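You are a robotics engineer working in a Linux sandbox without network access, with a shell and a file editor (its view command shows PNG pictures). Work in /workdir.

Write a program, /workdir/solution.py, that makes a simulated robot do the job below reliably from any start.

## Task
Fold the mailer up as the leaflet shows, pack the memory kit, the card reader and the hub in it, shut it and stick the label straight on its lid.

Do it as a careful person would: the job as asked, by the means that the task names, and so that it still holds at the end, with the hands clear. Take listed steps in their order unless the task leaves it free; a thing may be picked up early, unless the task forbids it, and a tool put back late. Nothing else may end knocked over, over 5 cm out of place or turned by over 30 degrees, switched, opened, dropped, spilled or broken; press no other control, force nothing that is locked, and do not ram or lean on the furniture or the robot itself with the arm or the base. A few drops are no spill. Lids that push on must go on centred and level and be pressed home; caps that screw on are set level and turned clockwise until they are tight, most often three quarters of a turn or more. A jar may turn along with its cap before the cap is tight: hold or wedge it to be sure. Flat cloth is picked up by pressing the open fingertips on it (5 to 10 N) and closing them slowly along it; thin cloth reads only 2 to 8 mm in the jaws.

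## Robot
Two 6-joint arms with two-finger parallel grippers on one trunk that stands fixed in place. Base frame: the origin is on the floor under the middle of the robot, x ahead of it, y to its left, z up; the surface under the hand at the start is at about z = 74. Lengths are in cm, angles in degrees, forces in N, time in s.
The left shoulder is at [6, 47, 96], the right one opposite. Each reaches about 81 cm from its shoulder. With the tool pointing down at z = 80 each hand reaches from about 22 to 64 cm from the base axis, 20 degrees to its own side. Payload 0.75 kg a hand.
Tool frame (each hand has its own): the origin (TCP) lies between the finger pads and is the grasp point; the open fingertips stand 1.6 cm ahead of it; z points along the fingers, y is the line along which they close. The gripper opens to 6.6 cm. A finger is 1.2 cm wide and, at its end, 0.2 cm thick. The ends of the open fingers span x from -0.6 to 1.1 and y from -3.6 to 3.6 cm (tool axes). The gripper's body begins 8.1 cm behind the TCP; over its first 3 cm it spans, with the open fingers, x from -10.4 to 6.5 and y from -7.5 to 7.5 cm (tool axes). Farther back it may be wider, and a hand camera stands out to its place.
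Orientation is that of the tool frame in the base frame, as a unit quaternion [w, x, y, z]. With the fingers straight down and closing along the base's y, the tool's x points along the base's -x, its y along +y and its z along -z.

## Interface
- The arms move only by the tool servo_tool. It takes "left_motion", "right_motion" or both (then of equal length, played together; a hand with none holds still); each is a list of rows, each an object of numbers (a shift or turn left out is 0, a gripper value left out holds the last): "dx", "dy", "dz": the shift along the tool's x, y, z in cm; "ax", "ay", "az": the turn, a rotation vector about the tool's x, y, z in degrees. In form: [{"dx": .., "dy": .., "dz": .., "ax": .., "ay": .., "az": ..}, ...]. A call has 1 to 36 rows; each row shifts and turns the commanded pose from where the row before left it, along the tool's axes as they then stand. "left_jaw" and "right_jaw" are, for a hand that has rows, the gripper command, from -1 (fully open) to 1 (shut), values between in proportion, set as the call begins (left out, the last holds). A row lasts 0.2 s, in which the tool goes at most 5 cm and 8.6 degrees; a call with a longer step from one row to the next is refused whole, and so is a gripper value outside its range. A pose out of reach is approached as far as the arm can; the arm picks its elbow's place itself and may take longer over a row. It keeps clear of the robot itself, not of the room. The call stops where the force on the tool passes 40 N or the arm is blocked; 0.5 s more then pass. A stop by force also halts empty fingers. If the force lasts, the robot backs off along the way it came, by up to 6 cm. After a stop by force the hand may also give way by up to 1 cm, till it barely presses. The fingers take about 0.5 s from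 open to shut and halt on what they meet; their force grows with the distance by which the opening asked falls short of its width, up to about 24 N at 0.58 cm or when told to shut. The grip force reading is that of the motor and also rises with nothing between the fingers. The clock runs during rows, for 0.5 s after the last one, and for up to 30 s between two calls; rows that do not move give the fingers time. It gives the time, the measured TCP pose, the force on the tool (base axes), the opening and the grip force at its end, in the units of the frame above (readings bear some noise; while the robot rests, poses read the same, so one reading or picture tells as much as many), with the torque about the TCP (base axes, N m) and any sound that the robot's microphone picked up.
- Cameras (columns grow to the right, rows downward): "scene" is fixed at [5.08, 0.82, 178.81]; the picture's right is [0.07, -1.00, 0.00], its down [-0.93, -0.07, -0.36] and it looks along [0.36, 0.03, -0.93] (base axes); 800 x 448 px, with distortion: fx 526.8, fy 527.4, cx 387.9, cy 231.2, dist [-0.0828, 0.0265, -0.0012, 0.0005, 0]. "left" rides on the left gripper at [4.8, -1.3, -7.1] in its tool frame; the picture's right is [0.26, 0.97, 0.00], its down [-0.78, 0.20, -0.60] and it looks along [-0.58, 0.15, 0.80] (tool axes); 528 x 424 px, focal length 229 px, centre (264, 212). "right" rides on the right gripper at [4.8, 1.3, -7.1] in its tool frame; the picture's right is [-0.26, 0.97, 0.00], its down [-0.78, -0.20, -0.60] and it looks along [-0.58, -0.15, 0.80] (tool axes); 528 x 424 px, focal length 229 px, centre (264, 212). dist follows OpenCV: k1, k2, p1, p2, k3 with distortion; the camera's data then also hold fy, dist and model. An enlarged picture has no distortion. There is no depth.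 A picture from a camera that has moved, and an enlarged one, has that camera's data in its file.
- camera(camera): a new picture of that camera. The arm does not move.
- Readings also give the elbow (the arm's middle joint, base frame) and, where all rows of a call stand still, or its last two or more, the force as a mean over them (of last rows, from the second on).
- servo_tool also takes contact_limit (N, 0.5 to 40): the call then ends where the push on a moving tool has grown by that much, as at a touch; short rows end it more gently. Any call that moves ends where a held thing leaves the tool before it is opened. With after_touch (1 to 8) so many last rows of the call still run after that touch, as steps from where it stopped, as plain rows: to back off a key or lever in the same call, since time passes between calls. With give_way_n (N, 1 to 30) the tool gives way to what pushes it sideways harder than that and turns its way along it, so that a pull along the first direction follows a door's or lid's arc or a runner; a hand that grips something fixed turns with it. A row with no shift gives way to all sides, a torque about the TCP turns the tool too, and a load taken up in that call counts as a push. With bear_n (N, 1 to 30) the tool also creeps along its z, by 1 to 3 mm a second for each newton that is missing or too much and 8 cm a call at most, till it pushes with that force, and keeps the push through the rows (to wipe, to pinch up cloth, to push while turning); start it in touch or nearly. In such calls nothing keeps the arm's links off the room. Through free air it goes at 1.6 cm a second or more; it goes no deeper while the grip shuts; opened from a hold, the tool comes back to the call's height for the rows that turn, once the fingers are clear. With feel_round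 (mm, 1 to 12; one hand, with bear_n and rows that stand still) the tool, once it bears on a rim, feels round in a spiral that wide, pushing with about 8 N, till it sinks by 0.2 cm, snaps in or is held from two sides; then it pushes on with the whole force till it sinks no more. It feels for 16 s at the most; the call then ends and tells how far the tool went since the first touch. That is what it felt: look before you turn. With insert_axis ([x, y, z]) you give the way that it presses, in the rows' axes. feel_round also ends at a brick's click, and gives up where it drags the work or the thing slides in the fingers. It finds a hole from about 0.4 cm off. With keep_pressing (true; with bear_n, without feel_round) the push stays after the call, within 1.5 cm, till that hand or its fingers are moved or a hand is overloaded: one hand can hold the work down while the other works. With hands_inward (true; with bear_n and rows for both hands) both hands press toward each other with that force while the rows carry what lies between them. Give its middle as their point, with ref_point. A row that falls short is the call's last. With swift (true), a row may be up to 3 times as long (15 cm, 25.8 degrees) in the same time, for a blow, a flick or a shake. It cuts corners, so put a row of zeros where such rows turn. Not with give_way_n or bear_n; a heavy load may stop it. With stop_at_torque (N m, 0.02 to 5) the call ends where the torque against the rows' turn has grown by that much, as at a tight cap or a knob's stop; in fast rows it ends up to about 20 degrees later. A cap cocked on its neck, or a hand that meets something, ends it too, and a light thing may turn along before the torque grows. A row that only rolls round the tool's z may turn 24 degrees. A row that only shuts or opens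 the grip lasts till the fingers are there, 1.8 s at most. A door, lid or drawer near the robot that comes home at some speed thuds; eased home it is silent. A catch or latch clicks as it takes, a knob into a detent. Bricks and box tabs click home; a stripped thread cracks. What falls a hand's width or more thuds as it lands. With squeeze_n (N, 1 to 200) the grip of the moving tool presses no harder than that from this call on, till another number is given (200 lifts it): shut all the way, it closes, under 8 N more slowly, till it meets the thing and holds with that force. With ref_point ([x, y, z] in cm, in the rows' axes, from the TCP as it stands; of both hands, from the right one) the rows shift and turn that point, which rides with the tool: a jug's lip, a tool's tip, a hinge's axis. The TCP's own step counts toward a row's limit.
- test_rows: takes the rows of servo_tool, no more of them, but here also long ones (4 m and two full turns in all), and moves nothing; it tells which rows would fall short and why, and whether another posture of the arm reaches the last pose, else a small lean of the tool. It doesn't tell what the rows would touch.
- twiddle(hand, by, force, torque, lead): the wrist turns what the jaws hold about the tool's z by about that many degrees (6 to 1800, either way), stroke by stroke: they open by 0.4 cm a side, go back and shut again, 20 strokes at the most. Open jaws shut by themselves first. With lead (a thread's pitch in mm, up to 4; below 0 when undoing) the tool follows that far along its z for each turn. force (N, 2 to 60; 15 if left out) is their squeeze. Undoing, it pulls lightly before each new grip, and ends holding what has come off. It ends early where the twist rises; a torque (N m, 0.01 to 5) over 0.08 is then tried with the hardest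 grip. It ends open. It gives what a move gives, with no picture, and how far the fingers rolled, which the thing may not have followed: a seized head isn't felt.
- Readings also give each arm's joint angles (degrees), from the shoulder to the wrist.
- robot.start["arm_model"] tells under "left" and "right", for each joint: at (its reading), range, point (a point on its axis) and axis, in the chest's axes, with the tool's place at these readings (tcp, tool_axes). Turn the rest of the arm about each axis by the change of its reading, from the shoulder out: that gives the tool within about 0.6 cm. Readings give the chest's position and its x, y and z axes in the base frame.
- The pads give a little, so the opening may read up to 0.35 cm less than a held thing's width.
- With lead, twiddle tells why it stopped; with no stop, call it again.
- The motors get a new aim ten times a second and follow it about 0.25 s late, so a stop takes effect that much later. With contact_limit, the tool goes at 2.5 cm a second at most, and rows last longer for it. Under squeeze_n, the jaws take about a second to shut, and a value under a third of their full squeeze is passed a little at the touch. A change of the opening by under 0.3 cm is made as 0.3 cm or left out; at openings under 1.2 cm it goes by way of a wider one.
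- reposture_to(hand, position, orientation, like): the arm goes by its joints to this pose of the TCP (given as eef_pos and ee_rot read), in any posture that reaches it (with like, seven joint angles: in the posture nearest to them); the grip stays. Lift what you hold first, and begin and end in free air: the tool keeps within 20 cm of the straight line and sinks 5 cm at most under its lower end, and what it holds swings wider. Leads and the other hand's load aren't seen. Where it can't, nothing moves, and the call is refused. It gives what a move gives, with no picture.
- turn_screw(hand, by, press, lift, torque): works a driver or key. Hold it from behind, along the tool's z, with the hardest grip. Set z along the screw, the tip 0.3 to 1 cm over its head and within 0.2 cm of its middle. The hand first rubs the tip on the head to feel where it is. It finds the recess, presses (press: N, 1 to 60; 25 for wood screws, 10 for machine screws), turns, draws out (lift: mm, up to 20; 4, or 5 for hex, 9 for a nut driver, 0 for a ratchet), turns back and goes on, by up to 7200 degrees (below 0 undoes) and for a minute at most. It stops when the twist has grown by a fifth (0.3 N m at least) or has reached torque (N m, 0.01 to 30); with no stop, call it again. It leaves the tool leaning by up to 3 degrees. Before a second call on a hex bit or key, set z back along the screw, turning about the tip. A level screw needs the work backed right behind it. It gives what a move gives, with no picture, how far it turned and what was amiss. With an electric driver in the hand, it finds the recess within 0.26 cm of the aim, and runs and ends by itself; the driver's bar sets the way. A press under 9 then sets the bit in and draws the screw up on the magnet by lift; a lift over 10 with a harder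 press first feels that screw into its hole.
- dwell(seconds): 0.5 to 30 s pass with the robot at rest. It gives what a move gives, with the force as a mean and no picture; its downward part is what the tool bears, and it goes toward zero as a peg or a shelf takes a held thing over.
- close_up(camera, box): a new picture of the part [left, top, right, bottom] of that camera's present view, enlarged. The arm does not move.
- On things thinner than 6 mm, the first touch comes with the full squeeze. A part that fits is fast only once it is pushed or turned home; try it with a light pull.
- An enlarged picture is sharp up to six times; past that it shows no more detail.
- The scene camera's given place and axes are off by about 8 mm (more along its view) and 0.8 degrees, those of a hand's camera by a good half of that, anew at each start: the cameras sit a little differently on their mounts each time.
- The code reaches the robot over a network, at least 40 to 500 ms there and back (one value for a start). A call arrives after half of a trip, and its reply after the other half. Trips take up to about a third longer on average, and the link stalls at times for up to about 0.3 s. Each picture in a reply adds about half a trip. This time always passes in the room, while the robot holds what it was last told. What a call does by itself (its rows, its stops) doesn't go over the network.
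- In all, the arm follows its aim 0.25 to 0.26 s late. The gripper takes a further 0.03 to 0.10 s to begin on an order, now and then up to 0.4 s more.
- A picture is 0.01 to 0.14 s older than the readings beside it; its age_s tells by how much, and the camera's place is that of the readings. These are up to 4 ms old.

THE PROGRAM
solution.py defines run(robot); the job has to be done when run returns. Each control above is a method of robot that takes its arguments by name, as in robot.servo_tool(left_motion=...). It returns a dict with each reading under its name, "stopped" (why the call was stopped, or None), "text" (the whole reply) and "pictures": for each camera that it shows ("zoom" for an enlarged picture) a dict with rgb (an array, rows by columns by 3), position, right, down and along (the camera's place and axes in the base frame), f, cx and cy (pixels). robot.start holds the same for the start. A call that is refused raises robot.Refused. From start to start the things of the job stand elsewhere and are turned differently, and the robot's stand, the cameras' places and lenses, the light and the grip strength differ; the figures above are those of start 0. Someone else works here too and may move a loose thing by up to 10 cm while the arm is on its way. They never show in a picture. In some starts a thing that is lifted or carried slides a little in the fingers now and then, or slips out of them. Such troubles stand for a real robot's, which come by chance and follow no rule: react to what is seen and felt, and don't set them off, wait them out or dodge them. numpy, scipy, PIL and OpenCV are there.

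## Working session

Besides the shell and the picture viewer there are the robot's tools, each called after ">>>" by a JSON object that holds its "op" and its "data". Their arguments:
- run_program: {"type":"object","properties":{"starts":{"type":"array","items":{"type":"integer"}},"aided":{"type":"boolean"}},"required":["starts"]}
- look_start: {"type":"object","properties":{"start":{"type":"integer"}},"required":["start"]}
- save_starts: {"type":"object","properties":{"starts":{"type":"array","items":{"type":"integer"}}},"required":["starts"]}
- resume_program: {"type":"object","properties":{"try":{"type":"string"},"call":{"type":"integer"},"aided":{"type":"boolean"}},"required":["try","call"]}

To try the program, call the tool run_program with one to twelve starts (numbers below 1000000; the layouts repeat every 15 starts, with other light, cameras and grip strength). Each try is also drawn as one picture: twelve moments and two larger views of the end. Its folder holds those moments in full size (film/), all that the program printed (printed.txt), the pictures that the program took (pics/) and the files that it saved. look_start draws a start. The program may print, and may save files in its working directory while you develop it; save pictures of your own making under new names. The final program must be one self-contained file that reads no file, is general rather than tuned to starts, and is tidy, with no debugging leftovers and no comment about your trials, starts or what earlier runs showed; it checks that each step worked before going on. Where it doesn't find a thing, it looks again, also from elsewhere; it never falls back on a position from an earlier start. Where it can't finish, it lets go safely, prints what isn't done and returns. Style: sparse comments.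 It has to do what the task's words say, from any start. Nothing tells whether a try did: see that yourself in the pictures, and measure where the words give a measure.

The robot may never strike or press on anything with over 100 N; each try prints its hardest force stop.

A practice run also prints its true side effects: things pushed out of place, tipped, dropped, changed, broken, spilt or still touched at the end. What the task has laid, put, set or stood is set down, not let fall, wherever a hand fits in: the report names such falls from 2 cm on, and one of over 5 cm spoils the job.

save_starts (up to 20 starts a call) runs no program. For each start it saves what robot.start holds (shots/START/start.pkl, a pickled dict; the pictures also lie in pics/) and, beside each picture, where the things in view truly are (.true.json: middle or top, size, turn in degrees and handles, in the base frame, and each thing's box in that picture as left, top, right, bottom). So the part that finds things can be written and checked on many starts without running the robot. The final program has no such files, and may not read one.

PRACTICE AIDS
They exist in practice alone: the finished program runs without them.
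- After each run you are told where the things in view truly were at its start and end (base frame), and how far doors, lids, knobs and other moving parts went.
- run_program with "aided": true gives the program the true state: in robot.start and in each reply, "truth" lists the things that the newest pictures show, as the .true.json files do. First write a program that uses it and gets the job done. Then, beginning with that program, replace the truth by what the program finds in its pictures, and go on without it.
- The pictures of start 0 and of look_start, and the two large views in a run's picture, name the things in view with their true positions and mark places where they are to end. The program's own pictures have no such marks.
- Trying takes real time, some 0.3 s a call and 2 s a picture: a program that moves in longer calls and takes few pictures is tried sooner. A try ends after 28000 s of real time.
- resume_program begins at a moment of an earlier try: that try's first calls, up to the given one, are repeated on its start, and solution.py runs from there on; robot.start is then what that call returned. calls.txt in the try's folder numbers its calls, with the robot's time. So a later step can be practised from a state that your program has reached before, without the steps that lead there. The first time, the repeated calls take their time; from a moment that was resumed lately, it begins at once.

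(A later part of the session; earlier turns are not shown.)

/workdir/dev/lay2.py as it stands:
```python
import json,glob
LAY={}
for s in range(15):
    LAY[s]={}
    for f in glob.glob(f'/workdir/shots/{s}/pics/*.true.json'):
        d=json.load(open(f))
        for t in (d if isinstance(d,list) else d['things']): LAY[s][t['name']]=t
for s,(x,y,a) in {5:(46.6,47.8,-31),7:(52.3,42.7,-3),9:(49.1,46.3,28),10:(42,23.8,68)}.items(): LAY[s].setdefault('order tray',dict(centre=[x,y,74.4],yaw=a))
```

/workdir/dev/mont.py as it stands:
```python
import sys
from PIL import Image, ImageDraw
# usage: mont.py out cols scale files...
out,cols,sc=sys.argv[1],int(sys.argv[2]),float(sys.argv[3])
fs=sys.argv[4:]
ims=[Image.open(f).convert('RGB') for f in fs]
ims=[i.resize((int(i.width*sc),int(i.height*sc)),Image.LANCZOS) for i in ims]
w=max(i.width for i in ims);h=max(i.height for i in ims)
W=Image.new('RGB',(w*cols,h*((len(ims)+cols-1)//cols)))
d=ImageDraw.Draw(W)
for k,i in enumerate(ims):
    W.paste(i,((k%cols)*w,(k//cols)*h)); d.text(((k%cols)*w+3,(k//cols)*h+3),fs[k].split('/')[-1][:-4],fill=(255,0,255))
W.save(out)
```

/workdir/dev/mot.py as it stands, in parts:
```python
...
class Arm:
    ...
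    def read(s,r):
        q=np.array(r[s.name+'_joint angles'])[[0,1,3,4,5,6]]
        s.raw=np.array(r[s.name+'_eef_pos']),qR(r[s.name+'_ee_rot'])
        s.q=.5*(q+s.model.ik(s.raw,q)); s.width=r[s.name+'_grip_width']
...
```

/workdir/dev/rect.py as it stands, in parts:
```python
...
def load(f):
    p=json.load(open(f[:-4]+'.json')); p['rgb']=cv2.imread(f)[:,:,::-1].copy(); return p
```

```bash
cd /workdir/dev; python - <<'E'
exec(open('lay2.py').read())
for k in range(15):
    L=LAY[k]
    print(k,'|'.join('%s %s'%(n[:6],{a:b for a,b in t.items() if a in('centre','top','middle','yaw','turn')}) for n,t in L.items()).replace("'",'').replace('centre: ','').replace('yaw: ',''))
E
```

```text
0 mailer {[33.1, 8.8, 74.1], -71.0}|memory {[41.6, 40.1, 75.2], 67.0}|mailer {top: [33.4, 8.9, 74.3], -71.0}|card r {[48.6, 37.1, 75.2], 67.0}|hub {[55.6, 34.1, 75.2], 67.0}|label {[46.4, -39.5, 81.5], -59.0}|mailer {[38.2, -6.5, 74.1]}|mailer {[37.1, -3.1, 74.1]}|mailer {[39.4, -9.9, 74.1]}|mailer {[28.6, -4.7, 74.1]}|mailer {[44.8, 0.8, 74.1]}|order  {[48.6, 37.1, 74.4], 67.0}|mailer {[24.9, 6.1, 74.1]}|mailer {[45.9, 24.3, 74.1]}|mailer {[41.3, 11.6, 74.1]}|mailer {[37.5, 22.3, 74.1]}
1 mailer {[36.8, 7.6, 74.1], -113.0}|memory {[42.0, 39.2, 75.2], 92.0}|mailer {top: [37.2, 7.4, 74.3], -113.0}|card r {[49.6, 39.4, 75.2], 92.0}|hub {[57.2, 39.7, 75.2], 92.0}|label {[43.1, -29.7, 81.5], -119.0}|mailer {[24.5, 0.4, 74.1]}|mailer {[31.9, -4.0, 74.1]}|mailer {[30.5, -7.3, 74.1]}|mailer {[28.8, 10.9, 74.1]}|mailer {[29.1, -10.6, 74.1]}|mailer {[40.2, -6.2, 74.1]}|mailer {[44.8, 4.2, 74.1]}|mailer {[33.4, 21.4, 74.1]}|order  {[49.6, 39.4, 74.4], 92.0}|mailer {[48.5, -8.8, 74.1]}
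2 mailer {[32.4, 0.1, 74.1], -95.0}|memory {[29.2, 39.7, 75.2], 102.0}|mailer {top: [32.8, 0.1, 74.3], -95.0}|card r {[36.6, 41.2, 75.2], 102.0}|hub {[44.1, 42.7, 75.2], 102.0}|label {[35.8, -39.3, 81.5], -52.0}|order  {[36.6, 41.2, 74.4], 102.0}|mailer {[23.8, 0.8, 74.1]}|mailer {[34.0, 19.8, 74.1]}|mailer {[23.0, -10.5, 74.1]}|mailer {[24.8, 12.1, 74.1]}|mailer {[41.1, -0.6, 74.1]}|mailer {[31.4, -12.4, 74.1]}|mailer {[33.4, 12.7, 74.1]}|mailer {[33.7, 16.3, 74.1]}|mailer {[31.1, -16.0, 74.1]}
3 mailer {[35.4, 11.3, 74.1], -87.0}|memory {[45.4, 42.0, 75.2], 82.0}|mailer {top: [35.8, 11.3, 74.3], -87.0}|card r {[52.9, 40.9, 75.2], 82.0}|hub {[60.5, 39.9, 75.2], 82.0}|label {[32.9, -32.3, 81.5], -95.0}|mailer {[35.9, -1.3, 74.1]}|mailer {[36.1, -4.8, 74.1]}|mailer {[36.2, -8.4, 74.1]}|mailer {[27.4, -0.4, 74.1]}|mailer {[44.4, 0.3, 74.1]}|mailer {[34.5, 31.0, 74.1]}|mailer {[34.6, 27.5, 74.1]}|order  {[52.9, 40.9, 74.4], 82.0}|mailer {[43.3, 23.1, 74.1]}|mailer {[26.7, 10.9, 74.1]}
4 mailer {[37.6, 14.1, 74.1], -63.0}|memory {[42.9, 51.1, 75.2], -125.0}|mailer {top: [38.0, 14.3, 74.3], -63.0}|card r {[36.7, 55.5, 75.2], -125.0}|hub {[30.5, 59.9, 75.2], -125.0}|label {[43.4, -23.0, 81.5], -122.0}|mailer {[35.3, 0.1, 74.1]}|mailer {[30.0, 10.1, 74.1]}|mailer {[43.4, 2.9, 74.1]}|mailer {[45.1, -0.3, 74.1]}|mailer {[24.8, 20.3, 74.1]}|mailer {[46.7, -3.4, 74.1]}|order  {[36.7, 55.5, 74.4], -125.0}|mailer {[50.4, 7.9, 74.1]}|mailer {[45.3, 18.1, 74.1]}|mailer {[31.8, 25.3, 74.1]}
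5 mailer {[34.3, 8.9, 74.1], -129.0}|memory {[45.7, 40.3, 75.2], 146.0}|mailer {top: [34.6, 8.6, 74.3], -129.0}|card r {[50.0, 46.5, 75.2], 146.0}|hub {[54.2, 52.8, 75.2], 146.0}|label {[45.6, -25.7, 81.5], -100.0}|mailer {[26.4, -0.9, 74.1]}|mailer {[24.2, -3.7, 74.1]}|mailer {[33.8, -5.3, 74.1]}|mailer {[20.5, 5.3, 74.1]}|mailer {[22.0, -6.5, 74.1]}|mailer {[41.0, 3.5, 74.1]}|mailer {[27.5, 14.3, 74.1]}|mailer {[41.0, -10.1, 74.1]}|mailer {[47.7, -1.8, 74.1]}|mailer {[42.1, 18.7, 74.1]}|order  {[46.6, 47.8, 74.4], -31}
6 mailer {[32.5, 14.2, 74.1], -88.0}|memory {[53.7, 45.1, 75.2], -117.0}|mailer {top: [32.9, 14.2, 74.3], -88.0}|card r {[47.0, 48.5, 75.2], -117.0}|hub {[40.2, 52.0, 75.2], -117.0}|label {[34.1, -28.1, 81.5], -103.0}|mailer {[24.5, 2.5, 74.1]}|mailer {[33.0, 1.6, 74.1]}|mailer {[33.2, -2.0, 74.1]}|mailer {[33.3, -5.5, 74.1]}|mailer {[23.9, 13.8, 74.1]}|mailer {[41.5, 3.2, 74.1]}|mailer {[41.2, 14.5, 74.1]}|mailer {[31.7, 33.9, 74.1]}|order  {[47.0, 48.5, 74.4], -117.0}|mailer {[50.1, 4.3, 74.1]}
7 mailer {[36.1, 14.9, 74.1], -90.0}|memory {[53.7, 51.6, 75.2], 0.0}|mailer {top: [36.5, 14.9, 74.3], -90.0}|card r {[53.7, 44.0, 75.2], 0.0}|hub {[53.7, 36.4, 75.2], 0.0}|label {[38.8, -26.5, 81.5], -66.0}|mailer {[27.6, 3.5, 74.1]}|mailer {[36.1, 2.3, 74.1]}|mailer {[36.1, -1.3, 74.1]}|mailer {[27.4, 14.9, 74.1]}|mailer {[36.1, -4.8, 74.1]}|mailer {[44.6, 3.5, 74.1]}|mailer {[44.7, 14.9, 74.1]}|mailer {[27.6, 26.3, 74.1]}|mailer {[36.1, 34.6, 74.1]}|mailer {[36.1, 31.1, 74.1]}|order  {[52.3, 42.7, 74.4], -3}
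8 mailer {[37.3, -8.7, 74.1], -109.0}|memory {[52.2, 21.3, 75.2], 172.0}|mailer {top: [37.7, -8.9, 74.3], -109.0}|card r {[53.2, 28.8, 75.2], 172.0}|hub {[54.2, 36.3, 75.2], 172.0}|label {[42.3, -41.3, 81.5], -69.0}|mailer {[32.8, 4.8, 74.1]}|mailer {[43.6, 10.0, 74.1]}|mailer {[42.4, 6.6, 74.1]}|mailer {[41.3, 3.2, 74.1]}|mailer {[29.1, -6.0, 74.1]}|mailer {[49.0, -0.6, 74.1]}|mailer {[25.6, -16.8, 74.1]}|mailer {[33.3, -20.7, 74.1]}|order  {[53.2, 28.8, 74.4], 172.0}|mailer {[32.1, -24.1, 74.1]}
9 mailer {[37.5, 1.9, 74.1], -61.0}|memory {[53.1, 40.0, 75.2], -151.0}|mailer {top: [37.9, 2.1, 74.3], -61.0}|card r {[49.4, 46.7, 75.2], -151.0}|hub {[45.7, 53.3, 75.2], -151.0}|label {[40.6, -34.0, 81.5], -92.0}|mailer {[30.0, -2.3, 74.1]}|mailer {[24.6, 7.8, 74.1]}|mailer {[35.6, -12.2, 74.1]}|mailer {[31.5, 12.9, 74.1]}|mailer {[29.7, 16.1, 74.1]}|mailer {[43.6, -9.1, 74.1]}|mailer {[45.1, 6.1, 74.1]}|mailer {[39.5, 16.0, 74.1]}|mailer {[28.0, 19.2, 74.1]}|mailer {[45.4, -12.3, 74.1]}|order  {[49.1, 46.3, 74.4], 28}
10 mailer {[33.6, -12.5, 74.1], -66.0}|memory {[36.1, 35.0, 75.2], 68.0}|mailer {top: [33.9, -12.3, 74.3], -66.0}|card r {[43.1, 32.2, 75.2], 68.0}|hub {[50.2, 29.3, 75.2], 68.0}|label {[45.1, -41.2, 81.5], -72.0}|mailer {[41.5, -8.9, 74.1]}|mailer {[46.0, -19.4, 74.1]}|mailer {[38.7, -24.0, 74.1]}|mailer {[40.2, -27.2, 74.1]}|mailer {[25.7, -16.0, 74.1]}|mailer {[30.4, -26.3, 74.1]}|mailer {[49.2, -5.5, 74.1]}|mailer {[53.5, -15.1, 74.1]}|mailer {[41.6, -30.5, 74.1]}|mailer {[36.7, 1.4, 74.1]}|order  {[42, 23.8, 74.4], 68}
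11 mailer {[38.1, -1.3, 74.1], -87.0}|memory {[49.5, 37.5, 75.2], 132.0}|mailer {top: [38.5, -1.3, 74.3], -87.0}|card r {[55.2, 42.5, 75.2], 132.0}|hub {[60.9, 47.6, 75.2], 132.0}|label {[47.0, -33.7, 81.5], -108.0}|mailer {[29.5, -1.7, 74.1]}|mailer {[30.2, -13.1, 74.1]}|mailer {[38.7, -13.9, 74.1]}|mailer {[38.9, -17.5, 74.1]}|mailer {[29.1, 9.7, 74.1]}|order  {[55.2, 42.5, 74.4], 132.0}|mailer {[39.1, -21.0, 74.1]}|mailer {[46.8, -0.9, 74.1]}|mailer {[47.2, -12.2, 74.1]}|mailer {[37.5, 11.3, 74.1]}
12 mailer {[38.7, 5.8, 74.1], -56.0}|memory {[45.8, 43.3, 75.2], -101.0}|mailer {top: [39.1, 6.0, 74.3], -56.0}|card r {[38.3, 44.7, 75.2], -101.0}|hub {[30.9, 46.2, 75.2], -101.0}|label {[45.8, -33.6, 81.5], -78.0}|mailer {[31.6, 1.0, 74.1]}|mailer {[25.3, 10.4, 74.1]}|mailer {[38.1, -8.4, 74.1]}|mailer {[31.6, 16.2, 74.1]}|mailer {[29.6, 19.2, 74.1]}|order  {[38.3, 44.7, 74.4], -101.0}|mailer {[45.8, -4.6, 74.1]}|mailer {[45.9, 10.7, 74.1]}|mailer {[27.6, 22.1, 74.1]}|mailer {[47.9, -7.6, 74.1]}
13 mailer {[41.7, 14.4, 74.1], -57.0}|memory {[61.6, 52.7, 75.2], -75.0}|mailer {top: [42.0, 14.6, 74.3], -57.0}|card r {[54.3, 50.7, 75.2], -75.0}|hub {[46.9, 48.8, 75.2], -75.0}|label {[39.1, -28.4, 81.5], -52.0}|mailer {[30.9, 30.9, 74.1]}|mailer {[40.8, 0.2, 74.1]}|mailer {[34.5, 9.7, 74.1]}|mailer {[42.6, 28.6, 74.1]}|mailer {[50.3, 32.6, 74.1]}|order  {[54.3, 50.7, 74.4], -75.0}|mailer {[32.9, 28.0, 74.1]}|mailer {[34.8, 25.0, 74.1]}|mailer {[48.6, 3.9, 74.1]}|mailer {[28.3, 19.3, 74.1]}
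14 mailer {[33.7, -0.5, 74.1], -118.0}|memory {[39.8, 47.2, 75.2], 44.0}|mailer {top: [34.1, -0.7, 74.3], -118.0}|card r {[45.1, 41.7, 75.2], 44.0}|hub {[50.3, 36.2, 75.2], 44.0}|label {[43.1, -30.4, 81.5], -96.0}|order  {[45.1, 41.7, 74.4], 44.0}|mailer {[26.1, 3.5, 74.1]}|mailer {[27.9, -11.7, 74.1]}|mailer {[20.9, -6.7, 74.1]}|mailer {[26.2, -14.9, 74.1]}|mailer {[41.4, -4.5, 74.1]}|mailer {[36.0, -14.5, 74.1]}|mailer {[24.6, -18.0, 74.1]}|mailer {[31.4, 13.5, 74.1]}|mailer {[39.5, 10.7, 74.1]}
```

View /workdir/start0/pics/000_scene.png

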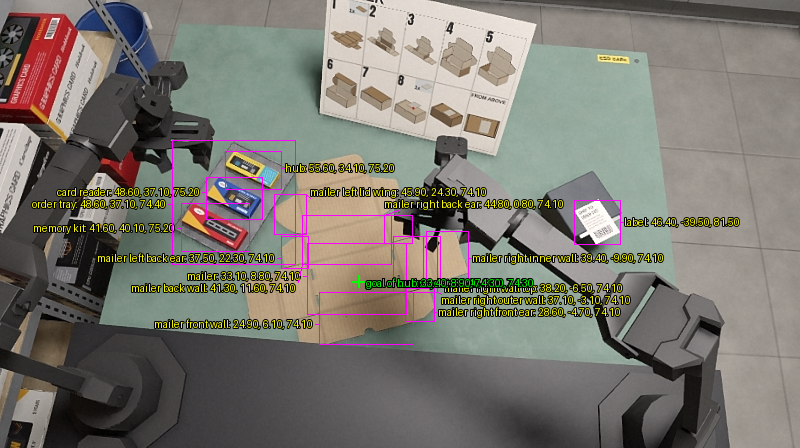

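```bash
cd /workdir/dev; python - <<'E'
import json
d=json.load(open('/workdir/shots/3/pics/000_scene.true.json'))
for t in d['things']:
    if 'now' not in t: print(t)
print([ (t['name'],t['shut_open']) for t in d['things'] if 'now' in t])
E
cat /workdir/runs/066_start3/printed.txt | head -30; cat /workdir/runs/066_start3/log.txt | cut -c1-220; python mont.py /tmp/a.png 4 0.5 /workdir/shots/{4,7,8,10,13,5,1,6}/pics/000_scene.png
```

```text
{'name': 'mailer', 'centre': [35.4, 11.3, 74.1], 'size': [18.6, 10.8, 0.3], 'yaw': -87.0, 'tilt': 0, 'foot_top_z': [74.0, 74.3], 'box': [324, 237, 391, 288]}
{'name': 'memory kit', 'centre': [45.4, 42.0, 75.2], 'size': [14.0, 4.6, 1.6], 'yaw': 82.0, 'tilt': 0, 'foot_top_z': [74.4, 76.0], 'box': [378, 180, 398, 208]}
{'name': 'mailer inside', 'top': [35.8, 11.3, 74.3], 'size': [14.2, 8.1], 'yaw': -87.0}
{'name': 'card reader', 'centre': [52.9, 40.9, 75.2], 'size': [11.0, 5.0, 1.6], 'yaw': 82.0, 'tilt': 0, 'foot_top_z': [74.4, 76.0], 'box': [410, 183, 431, 205]}
{'name': 'hub', 'centre': [60.5, 39.9, 75.2], 'size': [12.0, 4.0, 1.6], 'yaw': 82.0, 'tilt': 0, 'foot_top_z': [74.4, 76.0], 'box': [442, 182, 462, 207]}
{'name': 'label', 'centre': [32.9, -32.3, 81.5], 'size': [6.0, 8.0, 0.0], 'yaw': -95.0, 'tilt': 0, 'foot_top_z': [81.4, 81.6], 'box': [317, 367, 387, 405]}
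{'name': 'order tray', 'centre': [52.9, 40.9, 74.4], 'size': [17.0, 24.0, 0.8], 'yaw': 82.0, 'tilt': 0, 'foot_top_z': [74.0, 74.8], 'box': [369, 183, 473, 213]}
[('mailer right outer wall', [90.0, 0.0]), ('mailer right wall top', [90.0, 0.0]), ('mailer right inner wall', [90.0, 0.0]), ('mailer right front ear', [90.0, 0.0]), ('mailer right back ear', [90.0, 0.0]), ('mailer left inner wall', [90.0, 0.0]), ('mailer left wall top', [90.0, 0.0]), ('mailer left back ear', [90.0, 0.0]), ('mailer front wall', [90.0, 0.0])]
near [0.06 0.12 0.09] [ 0.05 -0.07  0.05] {'centre': [32.1, 2.4, 82.2], 'yaw': -90.0, 'tilt': 23, 'foot_top_z': [80.7, 83.7]} [32.1, 3.5, 74.1]
1.6 [-0.1  -0.18  0.1 ] [ 0.06 -0.07  0.05] {'centre': [31.9, 2.6, 81.7], 'yaw': -90.0, 'tilt': 16, 'foot_top_z': [80.6, 82.7]} None
.6 [-0.04  0.15  0.1 ] [ 0.09 -0.04  0.09] {'centre': [32.2, 2.2, 81.1], 'yaw': -91.0, 'tilt': 5, 'foot_top_z': [80.5, 81.7]} None
pinned [-0.02  0.21  0.08] [0.06 0.16 0.31] {'centre': [32.3, 2.2, 81.2], 'yaw': -91.0, 'tilt': 3, 'foot_top_z': [80.6, 81.7]} None
open [-0.01  0.17  0.21] [0.08 0.13 0.26] {'centre': [32.3, 2.2, 81.2], 'yaw': -91.0, 'tilt': 3, 'foot_top_z': [80.5, 81.9]} None
out2 [ 0.02 -0.17 -0.01] [0.06 0.11 0.28] {'centre': [32.2, 2.2, 80.7], 'yaw': -91.0, 'tilt': 3, 'foot_top_z': [80.5, 80.8]} [32.1, 3.5, 74.1]
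out6 [-0.03 -0.1  -0.1 ] [0.06 0.11 0.28] {'centre': [32.2, 2.2, 80.7], 'yaw': -91.0, 'tilt': 3, 'foot_top_z': [80.5, 80.8]} [32.1, 3.5, 74.1]
pressed [-0.3   0.24  0.66] [-0.1  -0.13  0.07] {'centre': [32.6, 1.8, 80.6], 'yaw': -91.0, 'tilt': 3, 'foot_top_z': [80.4, 80.8]} None
end [-0.33  0.2   0.67] [ 0.07 -0.15  0.1 ] {'centre': [32.7, 1.8, 80.6], 'yaw': -91.0, 'tilt': 3, 'foot_top_z': [80.4, 80.8]} [32.6, 3.1, 74.1]
end [-0.33  0.2   0.67] [ 0.07 -0.15  0.1 ] {'centre': [32.7, 1.8, 80.6], 'yaw': -91.0, 'tilt': 3, 'foot_top_z': [80.4, 80.8]} [32.6, 3.1, 74.1]
{'name': 'label', 'centre': [32.7, 1.8, 80.6], 'size': [6.0, 8.0, 0.0], 'yaw': -91.0, 'tilt': 3, 'foot_top_z': [80.4, 80.8]}
```

```bash
cd /workdir/runs; ls 066_start3/pics | head -8; ls 066_start3/pics | wc -l; tail -3 066_start3/calls.txt; for d in 053* 055*; do echo $d $(ls $d/pics | wc -l) $(wc -l < $d/calls.txt) $(grep -c -E 'camera|close_up' $d/calls.txt); done; head -12 055_start0/calls.txt | cut -c1-200; cat 055_start0/log.txt | head -12 | cut -c1-200; ls 055_start0/pics | head -12; python - <<'E'
import pickle
s=pickle.load(open('/workdir/shots/3/start.pkl','rb'))
print(s['arm_model']['left']['range'],s['arm_model']['left']['at']); print([k for k in s])
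E
```

```text
684_zoom.json
684_zoom.png
686_left.json
686_left.png
688_left.json
688_left.png
690_left.json
690_left.png
28
665 962.9 s camera
666 973.7 s dwell
667 973.9 s camera
053_start3 70 454 137
055_start0 58 80 26
055_start1 58 79 26
055_start2 58 78 26
055_start4 58 81 26
055_start5 64 92 29
055_start6 62 89 28
1 2.2 s servo_tool
2 2.3 s camera
3 3.2 s close_up
4 5.4 s servo_tool
5 5.5 s camera
6 5.7 s camera
7 8.4 s servo_tool
8 8.5 s camera
9 8.6 s camera
10 10.7 s servo_tool
11 10.8 s camera
12 10.9 s camera
scene {'x': np.float64(34.374661555776974), 'y': np.float64(9.671654453620196), 'yaw': np.float64(-71.4913298963672)} 0.9118200359549725
cal 16 0.27 [ 33.3    8.62 -72.05]
cal 16 0.28 [ 33.3    8.62 -72.05]
cal 16 0.27 [ 33.3    8.62 -72.05]
left [-0.54 -0.19  0.32  3.36 -2.21 -2.01  0.43  0.04 -0.02  0.29  0.23 -0.26  0.02  0.25 -0.02]
right [-0.29 -0.12  0.05  0.13  0.34  3.31  0.03 -0.11  0.24 -0.3   0.25  0.87 -0.01 -0.23 -0.2 ]
scene fix [-0.05  0.01 -0.57 -1.07 -0.53  0.16] 307 327
find {'x': np.float64(37.4), 'y': np.float64(6.0), 'yaw': np.float64(-85.7)} 471 596
drag t43.2 ([37.2, 6.3, 74.2], -85.0, 0)  | l[-0.1  0.1 -0. ] F[-0. -1. -4.] r[ 0.   0.1 -0.3] F[-7.  7. -3.]
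== saved flat call 38 t 43.2
  feel left -0.03 [-0.53 -0.02  0.17]
lifted t63.5 ([37.4, 6.4, 74.1], -86.0, 0) front=22 | l[-0.3 -0.3 -0.3] F[ -2. -13.  -6.] r[-0.3 -0.1  0.1] F[ 0. 11. 18.]
000_left.json
000_left.png
000_right.json
000_right.png
000_scene.json
000_scene.png
002_scene.json
002_scene.png
003_zoom.json
003_zoom.png
005_left.json
005_left.png
[[-175.0, 175.0], [-104.0, 70.0], [0.0, 0.0], [2.0, 178.0], [-175.0, 175.0], [-105.0, 126.0], [-175.0, 175.0]] [16.94, 5.23, 0.0, 93.06, -0.02, 82.92, 16.71]
['stopped', 'text', 'time', 'left_eef_pos', 'left_ee_rot', 'left_force', 'left_ft_torque', 'left_grip_width', 'left_grasp_force', 'left_joint angles', 'left_elbow', 'right_eef_pos', 'right_ee_rot', 'right_force', 'right_ft_torque', 'right_grip_width', 'right_grasp_force', 'right_joint angles', 'right_elbow', 'chest position', 'chest axes', 'pictures', 'arm_model']
```

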